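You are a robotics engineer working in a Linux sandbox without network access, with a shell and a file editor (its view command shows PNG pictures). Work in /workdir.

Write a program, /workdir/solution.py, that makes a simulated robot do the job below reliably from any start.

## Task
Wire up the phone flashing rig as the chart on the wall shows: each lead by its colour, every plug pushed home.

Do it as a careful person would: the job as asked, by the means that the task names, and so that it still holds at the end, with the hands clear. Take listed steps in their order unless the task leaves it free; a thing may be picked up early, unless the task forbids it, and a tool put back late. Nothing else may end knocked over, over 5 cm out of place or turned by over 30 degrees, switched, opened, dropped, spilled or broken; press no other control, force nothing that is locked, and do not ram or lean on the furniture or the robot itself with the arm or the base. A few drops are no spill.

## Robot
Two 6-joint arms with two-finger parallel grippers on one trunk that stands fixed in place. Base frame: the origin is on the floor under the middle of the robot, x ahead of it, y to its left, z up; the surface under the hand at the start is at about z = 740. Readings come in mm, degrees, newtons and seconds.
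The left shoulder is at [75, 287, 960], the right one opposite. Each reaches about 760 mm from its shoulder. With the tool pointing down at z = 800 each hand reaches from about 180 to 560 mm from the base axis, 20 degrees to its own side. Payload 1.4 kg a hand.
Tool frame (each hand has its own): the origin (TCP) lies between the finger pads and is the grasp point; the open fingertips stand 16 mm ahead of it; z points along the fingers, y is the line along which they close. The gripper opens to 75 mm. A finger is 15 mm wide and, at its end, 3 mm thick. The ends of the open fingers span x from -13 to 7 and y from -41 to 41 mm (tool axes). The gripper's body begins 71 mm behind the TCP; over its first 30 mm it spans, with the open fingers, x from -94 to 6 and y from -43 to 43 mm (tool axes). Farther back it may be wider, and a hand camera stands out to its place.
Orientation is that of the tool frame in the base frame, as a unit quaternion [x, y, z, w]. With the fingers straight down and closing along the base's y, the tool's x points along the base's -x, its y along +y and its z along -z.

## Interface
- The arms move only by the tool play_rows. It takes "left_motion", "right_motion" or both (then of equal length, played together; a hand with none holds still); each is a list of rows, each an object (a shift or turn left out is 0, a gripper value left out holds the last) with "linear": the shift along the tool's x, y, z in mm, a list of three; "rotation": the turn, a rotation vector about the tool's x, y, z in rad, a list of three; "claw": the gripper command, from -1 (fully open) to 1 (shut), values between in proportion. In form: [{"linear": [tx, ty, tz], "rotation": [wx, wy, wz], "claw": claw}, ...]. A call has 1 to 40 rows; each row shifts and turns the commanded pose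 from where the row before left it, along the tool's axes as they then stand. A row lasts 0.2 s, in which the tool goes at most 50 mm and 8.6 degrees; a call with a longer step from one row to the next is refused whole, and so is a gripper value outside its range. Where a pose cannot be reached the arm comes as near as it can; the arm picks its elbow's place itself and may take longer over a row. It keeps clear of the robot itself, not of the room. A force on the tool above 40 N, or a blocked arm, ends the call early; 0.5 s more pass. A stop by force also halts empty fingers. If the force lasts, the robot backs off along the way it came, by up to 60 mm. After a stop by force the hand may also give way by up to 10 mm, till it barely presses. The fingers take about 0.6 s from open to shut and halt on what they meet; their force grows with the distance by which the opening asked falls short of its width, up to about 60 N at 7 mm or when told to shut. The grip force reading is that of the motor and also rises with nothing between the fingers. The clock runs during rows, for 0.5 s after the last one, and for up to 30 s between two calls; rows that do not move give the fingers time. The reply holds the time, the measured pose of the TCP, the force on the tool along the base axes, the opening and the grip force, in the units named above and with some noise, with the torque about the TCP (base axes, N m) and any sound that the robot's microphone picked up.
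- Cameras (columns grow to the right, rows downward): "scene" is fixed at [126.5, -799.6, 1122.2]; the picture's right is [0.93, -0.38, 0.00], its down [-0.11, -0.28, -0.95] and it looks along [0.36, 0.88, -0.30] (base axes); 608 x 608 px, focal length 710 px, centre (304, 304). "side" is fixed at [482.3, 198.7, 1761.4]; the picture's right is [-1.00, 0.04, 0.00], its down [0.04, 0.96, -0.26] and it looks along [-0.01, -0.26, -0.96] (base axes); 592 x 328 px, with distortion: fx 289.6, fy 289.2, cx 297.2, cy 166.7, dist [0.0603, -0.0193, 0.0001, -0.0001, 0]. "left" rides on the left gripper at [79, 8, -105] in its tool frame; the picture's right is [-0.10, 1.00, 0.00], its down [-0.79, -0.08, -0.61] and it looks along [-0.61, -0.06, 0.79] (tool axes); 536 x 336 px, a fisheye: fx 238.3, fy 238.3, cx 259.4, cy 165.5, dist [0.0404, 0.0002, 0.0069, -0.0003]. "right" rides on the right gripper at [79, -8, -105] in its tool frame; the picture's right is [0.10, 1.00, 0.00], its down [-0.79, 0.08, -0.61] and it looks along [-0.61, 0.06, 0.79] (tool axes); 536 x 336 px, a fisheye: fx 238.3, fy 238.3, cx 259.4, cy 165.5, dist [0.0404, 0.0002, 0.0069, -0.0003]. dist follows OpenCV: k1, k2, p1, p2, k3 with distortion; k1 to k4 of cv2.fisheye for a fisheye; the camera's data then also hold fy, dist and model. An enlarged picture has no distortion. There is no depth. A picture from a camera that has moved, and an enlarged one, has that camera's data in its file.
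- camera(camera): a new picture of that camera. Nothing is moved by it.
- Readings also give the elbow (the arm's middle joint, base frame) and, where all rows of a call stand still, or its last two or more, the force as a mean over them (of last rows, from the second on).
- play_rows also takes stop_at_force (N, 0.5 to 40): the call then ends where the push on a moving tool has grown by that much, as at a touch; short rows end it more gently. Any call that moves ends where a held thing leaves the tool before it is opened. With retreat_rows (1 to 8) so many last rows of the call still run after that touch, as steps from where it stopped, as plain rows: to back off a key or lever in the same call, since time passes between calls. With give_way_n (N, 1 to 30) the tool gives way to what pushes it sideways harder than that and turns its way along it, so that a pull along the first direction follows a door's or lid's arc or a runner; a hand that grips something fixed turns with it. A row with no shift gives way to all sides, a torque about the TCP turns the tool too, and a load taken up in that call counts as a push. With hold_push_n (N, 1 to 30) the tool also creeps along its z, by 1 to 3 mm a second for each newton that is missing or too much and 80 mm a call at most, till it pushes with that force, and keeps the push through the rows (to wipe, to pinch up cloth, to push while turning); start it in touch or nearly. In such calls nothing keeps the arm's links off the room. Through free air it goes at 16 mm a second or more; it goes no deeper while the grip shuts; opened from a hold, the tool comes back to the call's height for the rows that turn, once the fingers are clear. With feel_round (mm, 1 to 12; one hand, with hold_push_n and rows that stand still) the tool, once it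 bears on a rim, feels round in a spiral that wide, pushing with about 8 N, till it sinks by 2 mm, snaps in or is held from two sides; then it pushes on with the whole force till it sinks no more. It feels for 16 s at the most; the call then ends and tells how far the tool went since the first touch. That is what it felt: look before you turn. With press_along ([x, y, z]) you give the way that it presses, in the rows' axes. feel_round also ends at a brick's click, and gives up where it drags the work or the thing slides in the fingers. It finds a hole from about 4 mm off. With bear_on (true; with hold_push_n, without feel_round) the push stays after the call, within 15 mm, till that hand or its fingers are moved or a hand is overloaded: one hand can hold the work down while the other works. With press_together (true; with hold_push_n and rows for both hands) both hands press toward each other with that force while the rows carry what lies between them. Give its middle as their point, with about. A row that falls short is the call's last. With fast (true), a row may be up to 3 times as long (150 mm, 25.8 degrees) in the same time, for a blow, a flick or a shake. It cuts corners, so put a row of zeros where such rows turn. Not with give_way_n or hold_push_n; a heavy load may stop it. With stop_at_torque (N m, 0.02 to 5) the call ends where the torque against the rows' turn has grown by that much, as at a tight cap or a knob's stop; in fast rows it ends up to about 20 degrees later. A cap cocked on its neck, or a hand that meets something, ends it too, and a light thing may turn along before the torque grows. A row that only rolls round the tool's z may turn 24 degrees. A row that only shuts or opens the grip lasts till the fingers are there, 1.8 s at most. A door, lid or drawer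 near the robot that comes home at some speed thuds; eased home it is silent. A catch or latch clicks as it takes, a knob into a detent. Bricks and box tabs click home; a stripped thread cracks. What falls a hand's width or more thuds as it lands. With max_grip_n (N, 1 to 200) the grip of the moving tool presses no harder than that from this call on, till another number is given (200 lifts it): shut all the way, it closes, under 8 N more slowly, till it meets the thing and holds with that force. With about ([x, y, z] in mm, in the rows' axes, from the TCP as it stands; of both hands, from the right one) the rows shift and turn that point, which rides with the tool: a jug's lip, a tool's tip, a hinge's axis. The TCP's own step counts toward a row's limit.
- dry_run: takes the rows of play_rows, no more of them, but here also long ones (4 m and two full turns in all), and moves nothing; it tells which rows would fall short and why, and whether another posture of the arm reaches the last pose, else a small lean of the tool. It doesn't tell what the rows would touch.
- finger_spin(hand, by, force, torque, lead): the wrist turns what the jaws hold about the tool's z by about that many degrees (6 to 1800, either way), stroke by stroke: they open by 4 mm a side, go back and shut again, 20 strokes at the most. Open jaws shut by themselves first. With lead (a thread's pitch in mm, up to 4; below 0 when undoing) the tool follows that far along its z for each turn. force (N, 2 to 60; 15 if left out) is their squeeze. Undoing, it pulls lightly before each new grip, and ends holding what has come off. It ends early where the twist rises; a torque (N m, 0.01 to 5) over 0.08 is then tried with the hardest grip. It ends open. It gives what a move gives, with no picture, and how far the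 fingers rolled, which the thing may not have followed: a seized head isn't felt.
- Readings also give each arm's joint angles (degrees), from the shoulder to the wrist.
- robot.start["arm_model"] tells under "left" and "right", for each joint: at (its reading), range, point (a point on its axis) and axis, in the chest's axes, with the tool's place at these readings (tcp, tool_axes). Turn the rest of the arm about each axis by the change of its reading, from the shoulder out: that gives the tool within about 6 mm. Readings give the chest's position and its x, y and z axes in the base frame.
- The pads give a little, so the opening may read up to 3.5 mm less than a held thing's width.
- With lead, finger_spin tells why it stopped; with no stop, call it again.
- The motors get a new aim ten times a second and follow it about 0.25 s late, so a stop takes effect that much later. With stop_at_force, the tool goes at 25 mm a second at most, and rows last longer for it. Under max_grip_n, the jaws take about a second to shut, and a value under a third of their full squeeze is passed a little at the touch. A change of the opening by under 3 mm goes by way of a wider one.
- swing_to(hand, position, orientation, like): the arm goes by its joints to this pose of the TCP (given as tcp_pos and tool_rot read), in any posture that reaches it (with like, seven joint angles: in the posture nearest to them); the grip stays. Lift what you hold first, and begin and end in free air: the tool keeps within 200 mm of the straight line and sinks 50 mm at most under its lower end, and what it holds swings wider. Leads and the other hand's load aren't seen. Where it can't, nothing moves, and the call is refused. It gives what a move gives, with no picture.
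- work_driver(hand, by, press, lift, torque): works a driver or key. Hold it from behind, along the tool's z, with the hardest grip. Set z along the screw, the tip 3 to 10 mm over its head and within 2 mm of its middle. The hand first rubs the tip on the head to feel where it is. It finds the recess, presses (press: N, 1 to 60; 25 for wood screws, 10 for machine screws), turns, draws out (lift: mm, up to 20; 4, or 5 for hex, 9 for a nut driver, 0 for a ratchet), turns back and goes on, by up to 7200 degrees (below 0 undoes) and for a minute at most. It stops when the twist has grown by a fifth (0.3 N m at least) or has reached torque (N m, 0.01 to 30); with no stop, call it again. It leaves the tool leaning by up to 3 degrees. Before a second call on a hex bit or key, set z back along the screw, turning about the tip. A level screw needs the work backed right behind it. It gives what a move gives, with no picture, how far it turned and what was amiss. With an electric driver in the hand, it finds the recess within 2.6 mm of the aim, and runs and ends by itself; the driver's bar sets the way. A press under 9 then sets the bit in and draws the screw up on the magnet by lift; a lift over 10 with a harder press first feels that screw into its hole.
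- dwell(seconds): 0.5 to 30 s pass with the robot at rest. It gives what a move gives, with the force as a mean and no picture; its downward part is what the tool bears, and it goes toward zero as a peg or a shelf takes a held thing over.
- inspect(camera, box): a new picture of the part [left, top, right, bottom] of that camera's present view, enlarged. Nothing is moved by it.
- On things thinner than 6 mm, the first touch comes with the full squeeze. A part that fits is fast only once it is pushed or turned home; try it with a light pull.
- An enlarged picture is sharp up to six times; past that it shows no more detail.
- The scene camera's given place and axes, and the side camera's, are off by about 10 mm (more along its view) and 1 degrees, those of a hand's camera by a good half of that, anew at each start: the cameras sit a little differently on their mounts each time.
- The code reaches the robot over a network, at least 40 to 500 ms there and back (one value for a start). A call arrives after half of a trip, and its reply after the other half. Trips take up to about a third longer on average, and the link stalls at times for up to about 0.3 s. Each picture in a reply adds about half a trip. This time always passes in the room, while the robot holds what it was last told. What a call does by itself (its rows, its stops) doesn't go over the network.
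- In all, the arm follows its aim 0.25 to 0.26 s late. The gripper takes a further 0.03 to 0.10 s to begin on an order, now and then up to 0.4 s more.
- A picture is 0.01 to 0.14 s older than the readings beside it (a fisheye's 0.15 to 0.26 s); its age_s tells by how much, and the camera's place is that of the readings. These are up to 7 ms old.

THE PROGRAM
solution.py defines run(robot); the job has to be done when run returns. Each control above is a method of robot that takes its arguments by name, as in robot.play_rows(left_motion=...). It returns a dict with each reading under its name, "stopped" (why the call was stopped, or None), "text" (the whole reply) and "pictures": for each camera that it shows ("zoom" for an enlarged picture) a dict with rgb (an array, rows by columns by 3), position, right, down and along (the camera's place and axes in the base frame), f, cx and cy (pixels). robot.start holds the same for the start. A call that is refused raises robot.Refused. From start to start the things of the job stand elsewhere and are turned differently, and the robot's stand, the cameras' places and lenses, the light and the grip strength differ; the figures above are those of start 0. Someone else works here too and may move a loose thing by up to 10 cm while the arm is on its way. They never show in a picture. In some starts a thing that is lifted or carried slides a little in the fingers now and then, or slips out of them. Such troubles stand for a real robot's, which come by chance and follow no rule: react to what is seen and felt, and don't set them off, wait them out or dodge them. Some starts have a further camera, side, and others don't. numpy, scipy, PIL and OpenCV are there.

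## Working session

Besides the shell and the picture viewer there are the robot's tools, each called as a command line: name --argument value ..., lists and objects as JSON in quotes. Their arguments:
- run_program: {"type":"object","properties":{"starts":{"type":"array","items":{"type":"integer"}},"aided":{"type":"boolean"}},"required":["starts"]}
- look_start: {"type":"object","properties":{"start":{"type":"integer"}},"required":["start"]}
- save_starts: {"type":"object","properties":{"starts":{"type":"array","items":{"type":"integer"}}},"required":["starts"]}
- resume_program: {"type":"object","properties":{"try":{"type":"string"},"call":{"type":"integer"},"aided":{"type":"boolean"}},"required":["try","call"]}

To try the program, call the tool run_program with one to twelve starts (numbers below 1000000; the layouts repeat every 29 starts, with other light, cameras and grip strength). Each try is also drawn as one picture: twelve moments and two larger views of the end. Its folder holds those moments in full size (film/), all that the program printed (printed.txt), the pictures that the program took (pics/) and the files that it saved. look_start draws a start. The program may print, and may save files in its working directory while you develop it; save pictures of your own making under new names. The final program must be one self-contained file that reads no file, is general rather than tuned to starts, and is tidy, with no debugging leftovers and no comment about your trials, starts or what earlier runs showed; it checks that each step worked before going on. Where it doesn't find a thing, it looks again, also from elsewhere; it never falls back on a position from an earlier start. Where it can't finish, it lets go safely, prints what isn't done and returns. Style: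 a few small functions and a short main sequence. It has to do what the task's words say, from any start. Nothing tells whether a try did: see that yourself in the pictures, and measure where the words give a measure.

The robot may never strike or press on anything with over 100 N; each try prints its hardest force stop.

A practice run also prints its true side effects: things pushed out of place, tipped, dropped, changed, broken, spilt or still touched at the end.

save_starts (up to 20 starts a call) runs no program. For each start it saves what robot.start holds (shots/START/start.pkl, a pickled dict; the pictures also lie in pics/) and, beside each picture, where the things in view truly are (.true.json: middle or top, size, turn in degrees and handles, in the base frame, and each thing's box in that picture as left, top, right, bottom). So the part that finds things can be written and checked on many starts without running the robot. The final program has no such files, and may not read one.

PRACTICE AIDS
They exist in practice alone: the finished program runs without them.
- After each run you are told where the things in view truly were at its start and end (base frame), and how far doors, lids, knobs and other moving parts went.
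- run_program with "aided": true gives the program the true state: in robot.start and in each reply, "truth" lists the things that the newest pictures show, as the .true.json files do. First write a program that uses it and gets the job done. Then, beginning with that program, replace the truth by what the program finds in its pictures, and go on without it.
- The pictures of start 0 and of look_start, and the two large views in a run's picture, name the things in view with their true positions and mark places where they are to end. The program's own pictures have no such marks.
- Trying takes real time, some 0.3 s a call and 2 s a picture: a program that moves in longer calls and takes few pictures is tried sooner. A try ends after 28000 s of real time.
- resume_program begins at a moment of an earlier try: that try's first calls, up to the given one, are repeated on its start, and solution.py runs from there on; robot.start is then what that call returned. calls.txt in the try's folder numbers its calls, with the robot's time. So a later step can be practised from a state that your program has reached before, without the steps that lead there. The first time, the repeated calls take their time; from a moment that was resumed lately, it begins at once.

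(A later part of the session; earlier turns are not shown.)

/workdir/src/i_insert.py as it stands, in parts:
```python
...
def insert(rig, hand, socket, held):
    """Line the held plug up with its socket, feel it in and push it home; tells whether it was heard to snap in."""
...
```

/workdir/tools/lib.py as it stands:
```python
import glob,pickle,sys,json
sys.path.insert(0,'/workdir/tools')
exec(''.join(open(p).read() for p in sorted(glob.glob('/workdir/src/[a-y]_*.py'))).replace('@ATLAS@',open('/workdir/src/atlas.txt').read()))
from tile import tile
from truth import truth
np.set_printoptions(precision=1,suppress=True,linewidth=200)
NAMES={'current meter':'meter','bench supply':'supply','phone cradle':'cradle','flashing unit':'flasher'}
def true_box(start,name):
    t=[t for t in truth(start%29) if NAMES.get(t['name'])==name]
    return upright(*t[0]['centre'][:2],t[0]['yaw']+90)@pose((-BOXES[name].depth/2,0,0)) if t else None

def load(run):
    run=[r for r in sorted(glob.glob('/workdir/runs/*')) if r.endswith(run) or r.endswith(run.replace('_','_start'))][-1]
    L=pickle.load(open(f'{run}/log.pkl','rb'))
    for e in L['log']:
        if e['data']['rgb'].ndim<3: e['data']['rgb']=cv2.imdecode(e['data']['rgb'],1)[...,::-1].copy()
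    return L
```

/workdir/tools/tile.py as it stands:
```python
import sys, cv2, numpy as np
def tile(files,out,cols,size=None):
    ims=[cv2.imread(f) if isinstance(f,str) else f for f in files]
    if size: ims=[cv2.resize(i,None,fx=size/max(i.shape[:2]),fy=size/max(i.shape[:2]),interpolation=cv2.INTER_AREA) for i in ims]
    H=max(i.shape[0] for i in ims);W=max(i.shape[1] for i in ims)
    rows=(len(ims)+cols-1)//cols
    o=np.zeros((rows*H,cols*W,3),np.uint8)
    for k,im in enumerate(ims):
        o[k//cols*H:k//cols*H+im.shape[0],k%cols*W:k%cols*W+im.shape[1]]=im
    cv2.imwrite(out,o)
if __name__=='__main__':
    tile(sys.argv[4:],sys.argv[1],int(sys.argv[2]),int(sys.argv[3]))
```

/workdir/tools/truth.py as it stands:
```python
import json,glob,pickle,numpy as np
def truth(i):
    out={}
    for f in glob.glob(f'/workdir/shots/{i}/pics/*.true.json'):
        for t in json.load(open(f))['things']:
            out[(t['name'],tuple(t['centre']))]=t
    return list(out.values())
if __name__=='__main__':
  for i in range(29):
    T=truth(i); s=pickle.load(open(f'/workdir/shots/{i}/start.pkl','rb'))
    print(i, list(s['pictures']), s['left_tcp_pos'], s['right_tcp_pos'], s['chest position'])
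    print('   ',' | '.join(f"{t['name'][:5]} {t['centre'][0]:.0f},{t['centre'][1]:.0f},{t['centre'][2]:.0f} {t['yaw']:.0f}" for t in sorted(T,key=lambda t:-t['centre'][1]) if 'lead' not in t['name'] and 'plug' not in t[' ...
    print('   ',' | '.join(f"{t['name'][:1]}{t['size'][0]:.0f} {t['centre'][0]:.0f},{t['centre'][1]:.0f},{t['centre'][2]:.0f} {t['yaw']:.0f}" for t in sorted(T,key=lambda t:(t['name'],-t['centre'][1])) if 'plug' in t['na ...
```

```bash
cd /workdir && python3 - <<'E'
import sys; sys.path.insert(0,'tools')
from lib import *
L=load('033_115')
print([(i,e['tag'][:4],e['call']) for i,e in enumerate(L['log']) if e['tag'] in('over','examine','above','lifted','down') and e['call']<620])
E
sed -n '/===== supply DC/,/===== flasher DATA/p' runs/033_start115/notes.txt | grep -E "=====|examine|way [(N]|relay|TROUBLE" | sed -E 's/  +/ /g' | cut -c1-160
```

```text
[(22, 'over', 56), (23, 'over', 58), (24, 'exam', 59), (28, 'down', 81), (29, 'lift', 84), (30, 'abov', 88), (38, 'over', 116), (39, 'exam', 117), (42, 'down', 129), (43, 'lift', 132), (44, 'abov', 135), (54, 'over', 167), (55, 'over', 173), (56, 'over', 176), (57, 'exam', 177), (61, 'down', 204), (62, 'lift', 207), (63, 'abov', 210), (72, 'over', 242), (73, 'exam', 243), (76, 'down', 261), (77, 'lift', 264), (78, 'abov', 267), (87, 'over', 300), (88, 'over', 304), (89, 'exam', 305), (90, 'over', 308), (91, 'over', 310), (92, 'over', 312), (93, 'over', 314), (94, 'over', 321), (95, 'over', 324), (96, 'over', 327), (97, 'exam', 328), (98, 'over', 330), (99, 'exam', 331), (100, 'over', 333), (101, 'exam', 334), (102, 'over', 336), (103, 'exam', 337), (104, 'over', 343), (105, 'over', 346), (106, 'exam', 347), (107, 'over', 350), (108, 'over', 352), (109, 'over', 354), (110, 'over', 356), (111, 'over', 363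), (112, 'over', 366), (113, 'over', 369), (114, 'exam', 370), (115, 'over', 372), (116, 'exam', 373), (117, 'over', 375), (118, 'exam', 376), (119, 'over', 378), (120, 'exam', 379), (121, 'over', 385), (122, 'over', 388), (123, 'exam', 389), (124, 'over', 392), (125, 'over', 394), (126, 'over', 396), (127, 'over', 398), (128, 'over', 405), (129, 'over', 408), (130, 'over', 411), (131, 'exam', 412), (132, 'over', 414), (133, 'exam', 415), (134, 'over', 417), (135, 'exam', 418), (136, 'over', 420), (137, 'exam', 421), (138, 'over', 427), (139, 'exam', 428), (141, 'down', 451), (142, 'over', 463), (143, 'exam', 464), (146, 'down', 479), (147, 'lift', 482), (148, 'abov', 486), (156, 'over', 514), (157, 'over', 518), (158, 'exam', 519), (162, 'down', 540), (163, 'lift', 543), (164, 'abov', 546), (172, 'over', 574), (173, 'exam', 575), (177, 'down', 604), (178, 'lift', 607), (179, 'abov', 610)]
===== supply DC t=280.2 real=662 cpu=71
[57 examine] examine right [(0.94, 11)] [ 436.2 -123.8 745.9 -0.3 -0.2 -86. ]
way ('left', (45, 0, 0, 0)) clutter 28 over True
===== cradle BATTERY t=398.1 real=975 cpu=79
[73 examine] examine right [(0.89, 11)] [ 376.7 -189.2 745.7 -0.1 0.4 -79. ]
way ('left', (45, 0, 0, 0)) clutter 0 over False
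===== flasher POWER t=497.3 real=1179 cpu=84
[89 examine] examine left [(0.5, 14), (0.8, 17), (0.2, 14)] [363.8 287.3 744.8 -0.2 -0. 86.6]
[97 examine] examine left [(0.62, 14), (0.95, 17), (-0.07, 14)] [363.3 288.8 745.7 0.9 0.8 86.5]
[99 examine] examine left [(0.61, 14), (0.89, 17), (0.14, 14)] [366.5 287.9 744.3 0. -0.2 86.9]
[101 examine] examine left [(0.3, 14), (0.75, 17), (0.16, 14)] [361.2 283.7 745.3 1.1 0.9 86.6]
[103 examine] examine left [(0.27, 14), (0.76, 17), (0.09, 14)] [365.9 284.7 744. -0.1 0.2 86.8]
TROUBLE its plug was not found
===== flasher POWER t=572.5 real=1301 cpu=94
[106 examine] examine left [(0.5, 14), (0.8, 17), (0.19, 14)] [364.1 286.7 745. -0.1 -0. 86.7]
[114 examine] examine left [(0.61, 14), (0.91, 17), (0.29, 14)] [362.6 290.4 746.9 -0.1 -0.6 86.2]
[116 examine] examine left [(0.6, 14), (0.89, 17), (0.15, 14)] [366.2 287.5 744.2 0.1 -0.3 86.9]
[118 examine] examine left [(0.29, 14), (0.71, 17), (0.17, 14)] [362.1 286. 745.7 0.6 0.6 86.6]
[120 examine] examine left [(0.26, 14), (0.76, 17), (0.17, 14)] [365.3 284.3 744.2 -0.1 0.1 86.9]
TROUBLE its plug was not found
===== flasher POWER t=639.4 real=1401 cpu=104
[123 examine] examine left [(0.5, 14), (0.8, 17), (0.19, 14)] [364.2 286.7 745.1 -0.1 -0. 86.7]
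[131 examine] examine left [(0.61, 14), (0.92, 17), (-0.07, 14)] [363.5 289.7 745.7 0.9 0.8 86.5]
[133 examine] examine left [(0.61, 14), (0.89, 17), (0.13, 14)] [366.1 287.7 744.3 0. -0.3 86.9]
[135 examine] examine left [(0.3, 14), (0.72, 17), (0.16, 14)] [361.7 285.7 745.9 0.7 0.8 86.6]
[137 examine] examine left [(0.44, 14), (0.76, 17), (0.17, 14)] [365.5 284.4 744.2 -0.1 0.1 86.7]
TROUBLE its plug was not found
===== flasher DATA t=704.5 real=1491 cpu=111
```

```bash
cd /workdir && wc -l src/*.py && cat src/a_head.py src/b_hand.py
```

```text
  112 src/a_head.py
  153 src/b_hand.py
  102 src/c_face.py
  108 src/d_calib.py
  196 src/e_plug.py
  111 src/f_plan.py
   62 src/g_find.py
  168 src/h_take.py
  242 src/i_insert.py
   53 src/x_main.py
   68 src/y_log.py
 1375 total
"""Wire up the phone flashing rig: calibrate on the boxes, then fetch each plug and push it home by sight and feel."""
import base64
import lzma
from collections import namedtuple
from itertools import islice, product

import cv2
import numpy as np
from scipy.spatial.transform import Rotation

TABLE = 740.0
CLEAR = 890.0  # a tool at this height passes over the boxes
Box = namedtuple('Box', 'width depth height ink')
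BOXES = {'meter': Box(120, 120, 95, -1), 'supply': Box(140, 140, 110, -1),
         'cradle': Box(130, 140, 72, 1), 'flasher': Box(130, 120, 85, 1)}

# The print on the four front panels, 2 px a mm: 0 bare, 1 ink, 2 glass or trim.
PANELS = dict(zip(BOXES, np.frombuffer(lzma.decompress(base64.b64decode('''
@ATLAS@
''')), np.uint8).reshape(4, 184, 280)))


class Trouble(Exception):
    """A step did not work out."""


# ---------------------------------------------------------------- geometry

def pose(place=(0, 0, 0), turn=(0, 0, 0)):
    """The 4x4 pose at a place, turned by a rotation vector in degrees."""
    matrix = np.eye(4)
    matrix[:3, :3] = cv2.Rodrigues(np.radians(np.asarray(turn, float)))[0]
    matrix[:3, 3] = place
    return matrix


def twist(matrix):
    """A pose as six numbers: its place and its rotation vector in degrees."""
    return np.r_[matrix[:3, 3], Rotation.from_matrix(matrix[:3, :3]).as_rotvec(degrees=True)]


def nudge(six):
    return pose(six[:3], six[3:6])


def inverse(matrix):
    return np.linalg.inv(matrix)


def apply(matrix, points):
    return np.asarray(points, float) @ matrix[:3, :3].T + matrix[:3, 3]


def shifted(matrix, by):
    return pose(by) @ matrix


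def raised(tool, height):
    """The tool's pose so far above this one. Fingers that lean to the side are drawn up along their lean."""
    up = (0, 0, 1) - tool[2, 1] * tool[:3, 1]
    return shifted(tool, height * up / up[2])


def distance(one, other, axes=3):
    return np.linalg.norm(one[:axes, 3] - other[:axes, 3])


def heading(matrix):
    return np.degrees(np.arctan2(matrix[1, 0], matrix[0, 0]))


def upright(x, y, yaw, z=TABLE):
    return pose((x, y, z), (0, 0, yaw))


def aimed(place, yaw, tilt, lean=0):
    """The tool pointing down, tilted forward along the heading yaw and leaning to the side."""
    return pose(place, (0, 0, yaw)) @ pose(turn=(lean, 0, 0)) @ pose(turn=(0, 180 - tilt, 0))


def settle(misses, values, doubts, rounds=12):
    """Robust least squares. The misses come in units of their expected size; the values lie near 0, within their doubts."""
    values, prior = np.array(values, float), np.diag(1 / np.asarray(doubts, float))
    for turn in range(rounds):
        miss = misses(values)
        slopes = np.transpose([(misses(values + step) - miss) / 1e-3 for step in np.eye(len(values)) * 1e-3])
        scale = max(1.5, 2 * np.median(np.abs(miss)) * (turn < rounds / 2))
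        weights = 1 / np.sqrt(1 + (miss / scale) ** 2)
        values -= np.linalg.lstsq(np.r_[slopes * weights[:, None], prior], np.r_[miss * weights, prior @ values], rcond=None)[0]
    return values, misses(values)


class Picture:
    """A picture with the pose of its camera."""

    def __init__(self, data, place):
        self.data, self.rgb, self.pose = data, data['rgb'], place

    def project(self, points):
        local, data = apply(inverse(self.pose), points), self.data
        if data.get('model') == 'fisheye':
            radius = np.hypot(local[..., 0], local[..., 1]) + 1e-9
            angle = np.arctan2(radius, local[..., 2])
            scale = angle * np.polyval([*data['dist'][::-1], 1], angle ** 2) / radius
        else:
            scale = 1 / np.maximum(local[..., 2], 1)
        return local[..., :2] * scale[..., None] * data['f'] + (data['cx'], data['cy'])

    def sample(self, points):
        """The colours seen at a grid of points in space."""
        return cv2.remap(self.rgb, self.project(points).astype(np.float32), None, cv2.INTER_LINEAR)


# ---------------------------------------------------------------- the arms

def rows_for(motion, step):
    """The rows for a straight motion given in the tool's frame, at so many mm a row."""
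    shift, turn = np.split(twist(motion), 2)
    count = int(np.clip(np.ceil(max(np.linalg.norm(shift) / step, np.linalg.norm(turn) / 7)), 1, 38))
    return [{'linear': (shift @ pose(turn=turn * i / count)[:3, :3] / count).tolist(),
             'rotation': np.radians(turn / count).tolist()} for i in range(count)]


class Hand:
    """One arm with its camera. Its poses are the readings corrected by the calibration."""
    JOINTS = [0, 1, 3, 4, 5, 6]
    STIFFNESS = np.array([80, 80, 80, 10, 10, 10])  # N m a radian

    def __init__(self, robot, side):
        self.robot, self.side, self.reply = robot, side, robot.start
        self.sign = 1 if side == 'left' else -1
        model, chest = robot.start['arm_model'][side], np.array(robot.start['chest position'])
        self.zero, self.limits, self.axes, self.pivots = (
            np.array(model[key], float)[self.JOINTS] for key in ('at', 'range', 'axis', 'point'))
        self.pivots += chest
        self.axes /= np.linalg.norm(self.axes, axis=1)[:, None]
        self.flange = pose(chest + model['tcp'], Rotation.from_matrix(np.transpose(model['tool_axes'])).as_rotvec(True))
        data = robot.start['pictures'][side]
        self.lens = data
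        self.nominal_mount = inverse(self.read_pose()) @ self.given_camera(data)
        self.mount, self.offsets = self.nominal_mount, np.zeros(6)

    def reading(self, name):
        return self.reply[f'{self.side}_{name}']

    def joints(self):
        return np.array(self.reading('joint angles'))[self.JOINTS]

    def read_pose(self):
        return pose(self.reading('tcp_pos'), Rotation.from_quat(self.reading('tool_rot')).as_rotvec(True))

    @staticmethod
    def given_camera(data):
        axes = np.transpose([data['right'], data['down'], data['along']])
        return pose(data['position'], Rotation.from_matrix(axes).as_rotvec(True))

    def forward(self, joints):
        """The tool's pose at these joint angles, and how it moves per degree of each."""
        chain, lines = np.eye(4), []
        for axis, pivot, angle in zip(self.axes, self.pivots, joints - self.zero):
            lines.append((chain[:3, :3] @ axis, apply(chain, pivot)))
            turn = pose(turn=axis * angle)
            turn[:3, 3] = pivot - turn[:3, :3] @ pivot
            chain = chain @ turn
        tool = chain @ self.flange
        axes, pivots = np.transpose(lines, (1, 0, 2))
        return tool, np.c_[np.radians(np.cross(axes, tool[:3, 3] - pivots)), axes].T

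    def solve(self, goal):
        """The joint readings that bring the tool to the goal, and the degrees left to the nearest joint limit."""
        joints = np.array([0, 30, 90, 40, 90, 0.0])
        for _ in range(40):
            tool, jacobian = self.forward(joints + self.offsets)
            error = np.r_[goal[:3, 3] - tool[:3, 3], twist(goal @ inverse(tool))[3:]]
            if np.abs(error).max() < 0.01:
                return joints, min((joints - self.limits[:, 0]).min(), (self.limits[:, 1] - joints).min())
            step = np.linalg.lstsq(jacobian, error, rcond=None)[0]
            joints = joints + step * min(1, 20 / np.abs(step).max())
        return joints, -90

    def correction(self, joints, offsets):
        return self.forward(joints + offsets)[0] @ inverse(self.forward(joints)[0])

    def pose(self):
        return self.correction(self.joints(), self.offsets) @ self.read_pose()

    def play(self, rows, **options):
        self.reply = self.robot.play_rows(**{f'{self.side}_motion': rows}, **options)
        return self.reply['stopped']

    def heard(self, sound):
        return sound in str(self.reply.get('heard'))

    def rows_to(self, goal, step):
        end = inverse(self.correction(self.solve(goal)[0], self.offsets)) @ goal
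        return rows_for(inverse(self.read_pose()) @ end, step)

    def head_for(self, goal, step):
        """One straight move. It goes on slowly where something slid in the fingers, and after a first stop by force."""
        stops = []
        while stop := self.play(self.rows_to(goal, min(step, 10) if stops else step) + [{}]):
            stops.append(stop)
            if len(stops) > 8 or sum('left the tool' not in why for why in stops) > 1:
                raise Trouble(f'the {self.side} hand was stopped: {stop}')

    def move(self, goal, within=10.0, step=30.0, tries=5):
        """Go straight to the goal, and take up what the soft joints leave over."""
        for _ in range(tries):
            self.head_for(goal, step)
            miss = twist(inverse(goal) @ self.pose())
            if max(np.linalg.norm(miss[:3]), np.linalg.norm(miss[3:])) < within:
                return
            if np.linalg.norm(self.reading('force')) > 22:
                raise Trouble(f'the {self.side} hand is held back')

    def travel(self, goal, within=10.0):
        """Go to the goal by way of a height that clears the boxes."""
        for place in (self.pose(), goal):
            if place[2, 3] < CLEAR - 15:
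                self.move(shifted(place, (0, 0, CLEAR - place[2, 3])), tries=1)
        self.move(goal, within)

    def exert(self, force, point):
        """Push with this force at this point and stay in place: the command shifts by what the soft joints will give."""
        tool, jacobian = self.forward(self.joints())
        torque = np.cross(point - self.pose()[:3, 3], force) / 1000 + self.reading('torque')
        missing = np.r_[np.degrees(force + self.reading('force')) / 1000, torque]
        bent = self.forward(self.joints() + np.degrees(jacobian.T @ missing / self.STIFFNESS))[0]
        self.play(rows_for(inverse(tool) @ bent, 6) + [{}] * 2)

    def let_up(self, point):
        """Stop pushing at this point."""
        for _ in range(4):
            if np.linalg.norm(self.reading('force')) > 3.5:
                self.exert(np.zeros(3), point)

    def margin(self, *goals):
        """The degrees by which the joints stay within their limits, and short of a stretched elbow, at these goals."""
        return min(min(margin, joints[2] - 20) for joints, margin in map(self.solve, goals))

    def grip(self, gap):
        self.play([{'claw': float(1 - gap / 37.5)}, {}, {}])

    def picture(self, data):
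        picture = Picture(data, self.pose() @ self.mount)
        picture.joints, picture.tool = self.joints(), self.read_pose()
        return picture

    def look(self):
        return self.picture(self.robot.camera(camera=self.side)['pictures'][self.side])

    def box_round(self, points):
        """A square of the camera's view that takes in these points."""
        pixels = self.picture(self.lens).project(points)
        size = np.array(self.lens['rgb'].shape[1::-1])
        half = np.clip(np.ptp(pixels, axis=0).max() / 2, 40, size.min() / 2 - 1)
        middle = np.clip((pixels.min(0) + pixels.max(0)) / 2, half, size - half)
        return np.r_[middle - half, middle + half]

    def zoom(self, points):
        return self.picture(self.enlarge(self.box_round(points)))

    def enlarge(self, box):
        return self.robot.inspect(camera=self.side, box=[int(edge) for edge in box])['pictures']['zoom']
```

```bash
cd /workdir && cat src/i_insert.py src/x_main.py src/y_log.py
```

```text
# ---------------------------------------------------------------- plugging in

def resight(rig, hand, name, reaches):
    """Update a box's pose from a new picture of its panel; tells whether the panel showed."""
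    picture = hand.zoom(panel_outline(name, rig.boxes[name], 5))
    place = fit_panel(picture, name, rig.boxes[name], 2, reaches)
    log('panel', hand, picture, name, place)
    note('panel', None if place is None else twist(inverse(rig.boxes[name]) @ place), getattr(picture, 'note', 0))
    if place is not None:
        rig.boxes[name] = place
    return place is not None


def track_box(rig, hand, name):
    """Make sure from a safe height where the box stands, as someone may have moved it."""
    if resight(rig, hand, name, (12, 4, 2)):
        return
    for back in (0, 90):
        hand.move(shifted(hand.pose(), (-back, 0, 0)), step=12, tries=1)
        rough = find_panel(hand.look(), name, level(rig.boxes[name]), 110)
        place = None if rough is None else sight_box(hand, name, level(rough), 36)
        note('refound', None if place is None else twist(inverse(rig.boxes[name]) @ place))
        if place is not None:
            rig.boxes[name] = level(place)
            return
    raise Trouble(f'the {name} cannot be seen')


def before(rig, socket, held, gap, rise=0, aside=0):
    """The tool's pose with the held plug's tip at this gap from the socket, aimed a little upward as the wrist gives under a push."""
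    return rig.place(socket) @ pose((-gap, aside, rise), (0, -2.5, 0)) @ pose((-socket.kind.tip, 0, 0)) @ inverse(held)


def state(what, rig, hand, socket, held):
    note(what, twist(inverse(rig.place(socket)) @ hand.pose() @ held), hand.reading('force'), hand.reading('torque'), hand.reading('finger_gap'))


def carry(rig, hand, socket, held):
    """Take the held plug to above its socket. It may be hoisted on the way: that draws the lead's other end
    out from under the leads that are already plugged in, which it would otherwise hook."""
    hand.move(raised(hand.pose(), 60), step=10, tries=1)
    state('lifted', rig, hand, socket, held)
    log('lifted', hand, hand.look())
    inward = (before(rig, socket, held, 120) - hand.pose())[:2, 3]
    way = [shifted(hand.pose(), (*inward * min(1, 60 / np.linalg.norm(inward)), CLEAR - hand.pose()[2, 3]))]
    way += [place @ inverse(held) for place in rig.hoists(socket)]
    goal = before(rig, socket, held, 45)
    for place in way + [shifted(goal, (0, 0, CLEAR - goal[2, 3]))]:
        hand.move(place, step=12, tries=2)
        state('way', rig, hand, socket, held)
        if not holds(hand, socket.kind):
            raise Trouble('the plug slipped')
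    log('above', hand, hand.look())


def check_hold(rig, hand, socket, held):
    """The plug's pose in the tool's frame, as the camera now shows it."""
    pictures, tip = [], np.array([socket.kind.tip, 0, 0])
    box = hand.box_round(around(hand.pose() @ held, 20))
    for rise in (16, -5):
        hand.move(before(rig, socket, held, 30, rise), 4)
        if not holds(hand, socket.kind):
            raise Trouble('the plug slipped')
        pictures.append(Picture(hand.enlarge(box), hand.mount))
        log('held', hand, hand.picture(pictures[-1].data), tuple(socket.kind), held)
    seen, score = fit_held(pictures, socket.kind, held)
    change = inverse(held) @ seen
    note('held', twist(change), score)
    if score > 0.4:
        held = held @ (change if abs(twist(change)[4]) > 6 else pose(apply(change, tip) - tip))
    if not 32 < np.degrees(np.arcsin(held[2, 0])) < 62:
        raise Trouble('the plug has turned in the fingers')
    return held


def push(rig, hand, socket, **options):
    """Let the held plug creep along its socket till it bears, and let up; tells whether it sank, and whether it snapped in."""
    place = rig.place(socket)
    stop = hand.play([{}] * 8, hold_push_n=12, press_along=(place[:3, 0] @ hand.pose()[:3, :3]).tolist(), **options)
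    snapped = hand.heard('snap')
    note('felt' if options else 'push', 12, hand.reading('force'), hand.reply.get('heard'), str(stop)[30:70], [line[-20:] for line in hand.reply['text'].splitlines() if 'first touch' in line])
    hand.let_up(place[:3, 3])
    return 'sank' in str(stop), snapped


def press(rig, hand, socket):
    """Press the held plug along its socket, harder and harder, and let up; tells whether it snapped in."""
    place, start = rig.place(socket), hand.pose()
    for force in (10, 16, 20, 24):
        hand.exert(force * place[:3, 0], place[:3, 3])
        snapped = hand.heard('snap')
        note('press', force, snapped, twist(inverse(start) @ hand.pose()), hand.reading('force'), hand.reading('torque'))
        if snapped or distance(start, hand.pose()) > 10:
            break
    hand.let_up(place[:3, 3])
    return snapped


def line_up(rig, hand, socket, held, rise, aside):
    """Bring the held plug's tip up to its socket, by sight, as the joints have play that the readings do not show.
    The aim is a little high, because a tip that meets the panel slides down it."""
    sighted = False
    for stage, gaps in enumerate([(18, 12, 10), (8, 6, 5), (3.5, 2)] + [(1.5,)] * 5):
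        sighted |= resight(rig, hand, socket.box, (3, 1) if stage else (8, 3, 1))
        _, y, z = apply(inverse(rig.place(socket)) @ hand.pose() @ held, (socket.kind.tip, 0, 0))
        note('aim', stage, y, z)
        if stage > 2 and abs(y - aside) < 0.6 and abs(z - rise) < 1.1:
            break
        for gap in gaps:
            hand.move(before(rig, socket, held, gap, rise, aside), tries=1)
    if not sighted:
        raise Trouble('the socket cannot be seen')


def sunk(rig, hand, socket, held):
    """How far the held plug's tip shows to be behind the panel, and how far off the socket's axis."""
    if not resight(rig, hand, socket.box, (8, 3, 1)):
        return 0, 0
    x, y, z = apply(inverse(rig.place(socket)) @ hand.pose() @ held, (-17, 0, 0))
    note('entered', True, x + 17 + socket.kind.tip, y, z)
    return x + 17 + socket.kind.tip, np.hypot(y, z)


def draw_back(rig, hand, socket, held, depth):
    """Draw the held plug back from the panel; tells whether it came free. If the box comes along, both are put back."""
    start = hand.pose()
    hand.play(hand.rows_to(shifted(start, -18 * rig.place(socket)[:3, 0]), 6) + [{}])
    free = not hand.heard('snap') and sunk(rig, hand, socket, held)[0] < depth - 11
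    note('free' if free else 'caught', hand.reading('force'))
    if not free:
        hand.play(hand.rows_to(start, 6) + [{}])
        hand.let_up(rig.place(socket)[:3, 3])
    return free


def release(rig, hand, socket):
    hand.grip(socket.kind.width + 12)
    hand.move(shifted(hand.pose(), rig.place(socket)[:3, :3] @ (-15, 0, 50)), step=15, tries=1)


def insert(rig, hand, socket, held):
    """Line the held plug up with its socket, feel it in and push it home; tells whether it was heard to snap in."""
    track_box(rig, hand, socket.box)
    hand.travel(before(rig, socket, held, 40, 16), 6)
    for rise, aside in ((2.5, 0), (3.5, 0), (3, 0.8), (3, -0.8)):
        held = check_hold(rig, hand, socket, held)
        line_up(rig, hand, socket, held, rise, aside)
        note(f'[cp{CALLS[0]}]'); state('near', rig, hand, socket, held)
        sank, snapped = push(rig, hand, socket, feel_round=3)
        state('after', rig, hand, socket, held)
        depth, off = (np.inf, 0) if snapped else sunk(rig, hand, socket, held)
        if (sank or depth > 1.5) and off < 4.5:
            snapped = snapped or press(rig, hand, socket)
        elif draw_back(rig, hand, socket, held, depth):
            held = held @ pose((-np.clip(depth - 1.5, 0, 5), 0, 0))
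            continue
        release(rig, hand, socket)
        return snapped
    raise Trouble('the plug would not go in')


def connect(rig, socket, failures):
    """Fetch the socket's plug and plug it in; if that fails, lay it back on the table."""
    plug, plan, hand, grasp, hemmed = reach_plug(rig, socket, failures)
    tool = hold(socket.kind, grasp)
    rig.call(hand).grip(opening(socket.kind, grasp))
    source = sight_plug(rig, hand, socket, plug, tool) @ tool
    if hemmed:
        part_leads(hand, source, socket.kind.height + 2)
    pinch(hand, source, 0)
    source = hand.pose()
    if not holds(hand, socket.kind):
        on_edge = holds(hand, edgewise(socket.kind))
        let_go(hand)
        if on_edge:
            relay(rig, socket, plug, plan)
        raise Trouble('the fingers did not shut on the plug as they should')
    try:
        carry(rig, hand, socket, squared(inverse(tool)))
        rig.filled[socket] = insert(rig, hand, socket, squared(inverse(tool)))
    except Trouble as trouble:
        note('trouble in insert', trouble, hand.reading('finger_gap'), hand.reading('force'))
        log('trouble', hand, hand.look())
        if hand.reading('finger_gap') > 1:
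            hand.travel(raised(source, 60))
            set_down(hand, source)
        raise
    if not rig.filled[socket]:
        secure(rig, socket)


def seen_seated(rig, hand, socket):
    """The pose of the plug in the socket's frame, as seen from two sides, or None if none shows there."""
    pictures = []
    for yaw in (25, -25, 0):
        if len(pictures) < 2:
            hand.travel(rig.place(socket) @ aimed((-35, 0, 75), yaw, 35), 6)
            if hand.reading('finger_gap') < 70:
                hand.grip(75)
            track_box(rig, hand, socket.box)
            if resight(rig, hand, socket.box, (2, 1)):
                picture = hand.zoom(around(rig.place(socket), 24))
                log('seat', hand, picture, socket, rig.place(socket))
                pictures.append(Picture(picture.data, inverse(rig.place(socket)) @ picture.pose))
    if not pictures:
        raise Trouble('the socket cannot be seen')
    plug, share = fit_plug(pictures, socket.colour, socket.kind, pose(), (12, 6, 6, 40, 20, 20), (8, 4, 2, 1, 1), 0.8)
    note('seat', socket.label, twist(plug), share, 'proud', -plug[0, 3] - socket.gap)
    return plug if share > 0.35 else None


def reseat(rig, hand, socket, proud, stiff):
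    """Grip a plug that stands out of its socket by so many mm, and push it home."""
    goal = rig.place(socket) @ pose((-proud - socket.gap, 0, 0)) @ hold(socket.kind, GRASPS[0])
    hand.grip(socket.kind.width + 14)
    hand.move(shifted(goal, (0, 0, 25)), 2)
    hand.move(shifted(goal, (0, 0, 8)), tries=1)
    hand.move(goal, 1.5, tries=3)
    hand.grip(0)
    note('reseat', proud, hand.reading('finger_gap'))
    if holds(hand, socket.kind):
        if stiff:
            press(rig, hand, socket)
        push(rig, hand, socket)
    release(rig, hand, socket)


def secure(rig, socket):
    """Look whether the socket's plug is there and home, and push it again if it stands out."""
    hand = rig.call(rig.pluggers(socket)[0])
    for pushes in range(4):
        plug = seen_seated(rig, hand, socket)
        if plug is None:
            del rig.filled[socket]
            return
        proud = -plug[0, 3] - socket.gap
        rig.filled[socket] = proud < 0.7
        if rig.filled[socket] or pushes == 3:
            return
        reseat(rig, hand, socket, proud, pushes > 0 and proud > 1.2)


# ---------------------------------------------------------------- the job

def free_hands(hands):
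    """Open both hands and take them clear of the work."""
    for hand in hands:
        for step in (lambda: hand.grip(min(75, hand.reading('finger_gap') + 14)), lambda: rest(hand)):
            try:
                step()
            except Trouble as trouble:
                print(trouble)


def attempt(rig, step, socket, *more):
    """Do a step at a socket; if it goes wrong, let go and tell so."""
    note('=====', socket.label if step is connect else 'check ' + socket.label, rig.hands[0].robot.clock())
    try:
        step(rig, socket, *more)
        return True
    except Trouble as trouble:
        note('TROUBLE', trouble)
        free_hands(rig.hands)
        return False


def wire(rig):
    """Fill the sockets, look them all over, and do again what is amiss."""
    failures = dict.fromkeys(CHART, 0)
    for _ in range(3):
        for socket, _ in product(CHART, range(3)):
            if socket not in rig.filled and not attempt(rig, connect, socket, failures[socket]):
                failures[socket] += 1
        for socket in sorted(rig.filled, key=lambda socket: rig.place(socket)[1, 3]):
            attempt(rig, secure, socket)
        if all(map(rig.filled.get, CHART)):
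            return


def run(robot):
    robot = Counted(robot)
    hands, rig = (Hand(robot, 'left'), Hand(robot, 'right')), None
    try:
        rig = Rig(hands, survey(hands))
        wire(rig)
    except (Trouble, robot.Refused, TimeoutError) as trouble:
        print(f'Stopped: {trouble}')
    finally:
        robot.limit = 1e9
        dump(robot, cal=[(h.mount, h.offsets) for h in hands])
    free_hands(hands)
    missing = [f'{socket.colour} lead to {socket.label}' for socket in CHART if rig is None or not rig.filled.get(socket)]
    print(f'Not done: {", ".join(missing)}.' if missing else 'All four leads are plugged in as the chart shows.')


import time
T0 = time.time()
LOG = []
CALLS = [0]


class Counted:
    def __init__(self, robot):
        self.robot, self.start, self.Refused, self.t, self.limit = robot, robot.start, robot.Refused, 0, 1900

    def clock(self):
        import time
        return f't={self.t} real={time.time() - T0:.0f} cpu={time.process_time():.0f}'

    def __getattr__(self, name):
        def call(**options):
            CALLS[0] += 1
            if self.t > self.limit: raise TimeoutError('dev time limit')
            reply = getattr(self.robot, name)(**options)
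            self.t = reply.get('t', self.t)
            if reply.get('stopped') and 'sank' not in reply['stopped']: note('STOP', CALLS[0], reply['stopped'][:110])
            if reply.get('heard') and 'feel_round' not in options: note('HEARD', CALLS[0], reply['heard'])
            return reply
        return call


def log(tag, hand, picture, *more):
    more = tuple(m.label if isinstance(m, Socket) else m for m in more)
    LOG.append(dict(tag=tag, side=hand.side, data=dict(picture.data, rgb=cv2.imencode('.jpg', picture.rgb[..., ::-1], [cv2.IMWRITE_JPEG_QUALITY, 98, cv2.IMWRITE_JPEG_SAMPLING_FACTOR, cv2.IMWRITE_JPEG_SAMPLING_FACTOR_444])[1]), pose=picture.pose, joints=picture.joints, tool=picture.tool, call=CALLS[0], truth=hand.reply.get('truth'),
                    true=hand.pose(), gap=hand.reading('finger_gap'), more=more, note=getattr(picture, 'note', None), score=getattr(picture, 'score', None)))
    if tag not in ('tips', 'sight', 'panel', 'over'): note(f'[{len(LOG) - 1} {tag}]')


def checkpoint(rig, **more):
    import pickle
    if 'socket' in more: more['socket'] = more['socket'][0]
    pickle.dump(dict(cal=[(h.mount, h.offsets) for h in rig.hands], boxes=rig.boxes,
                     filled={s.label: v for s, v in rig.filled.items()}, hints=rig.hints, **more), open(f'cp{CALLS[0]}.pkl', 'wb'))
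    note(f'[cp{CALLS[0]}]')


def restore(robot, run, call):
    import pickle
    D = pickle.load(open(f'/workdir/runs/{run}/cp{call}.pkl', 'rb'))
    robot = Counted(robot)
    robot.start, CALLS[0] = pickle.load(open(f'/workdir/runs/{run}/log.pkl', 'rb'))['start'], call
    hands = Hand(robot, 'left'), Hand(robot, 'right')
    reply = robot.dwell(seconds=.5)
    for h, (m, o) in zip(hands, D['cal']):
        h.mount, h.offsets, h.reply = m, o, reply
    rig = Rig(hands, D['boxes'])
    rig.filled, rig.hints = {s: D['filled'][s.label] for s in CHART if s.label in D['filled']}, D['hints']
    if 'socket' in D: D['socket'] = [s for s in CHART if s.label == D['socket']][0]
    if 'hand' in D: D['hand'] = hands[D['hand'] == 'right']
    return rig, D


def dump(robot, **more):
    import pickle
    pickle.dump(dict(log=LOG, start=robot.start, **more), open('log.pkl', 'wb'))


def note(*what):
    with np.printoptions(precision=1, suppress=True, linewidth=220), open('notes.txt', 'a') as file:
        print(*[round(float(w), 2) if isinstance(w, (float, np.floating)) else w for w in what], file=file, end=' ' if str(what[0])[0] == '[' and len(what) == 1 and isinstance(what[0], str) else '\n')
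```

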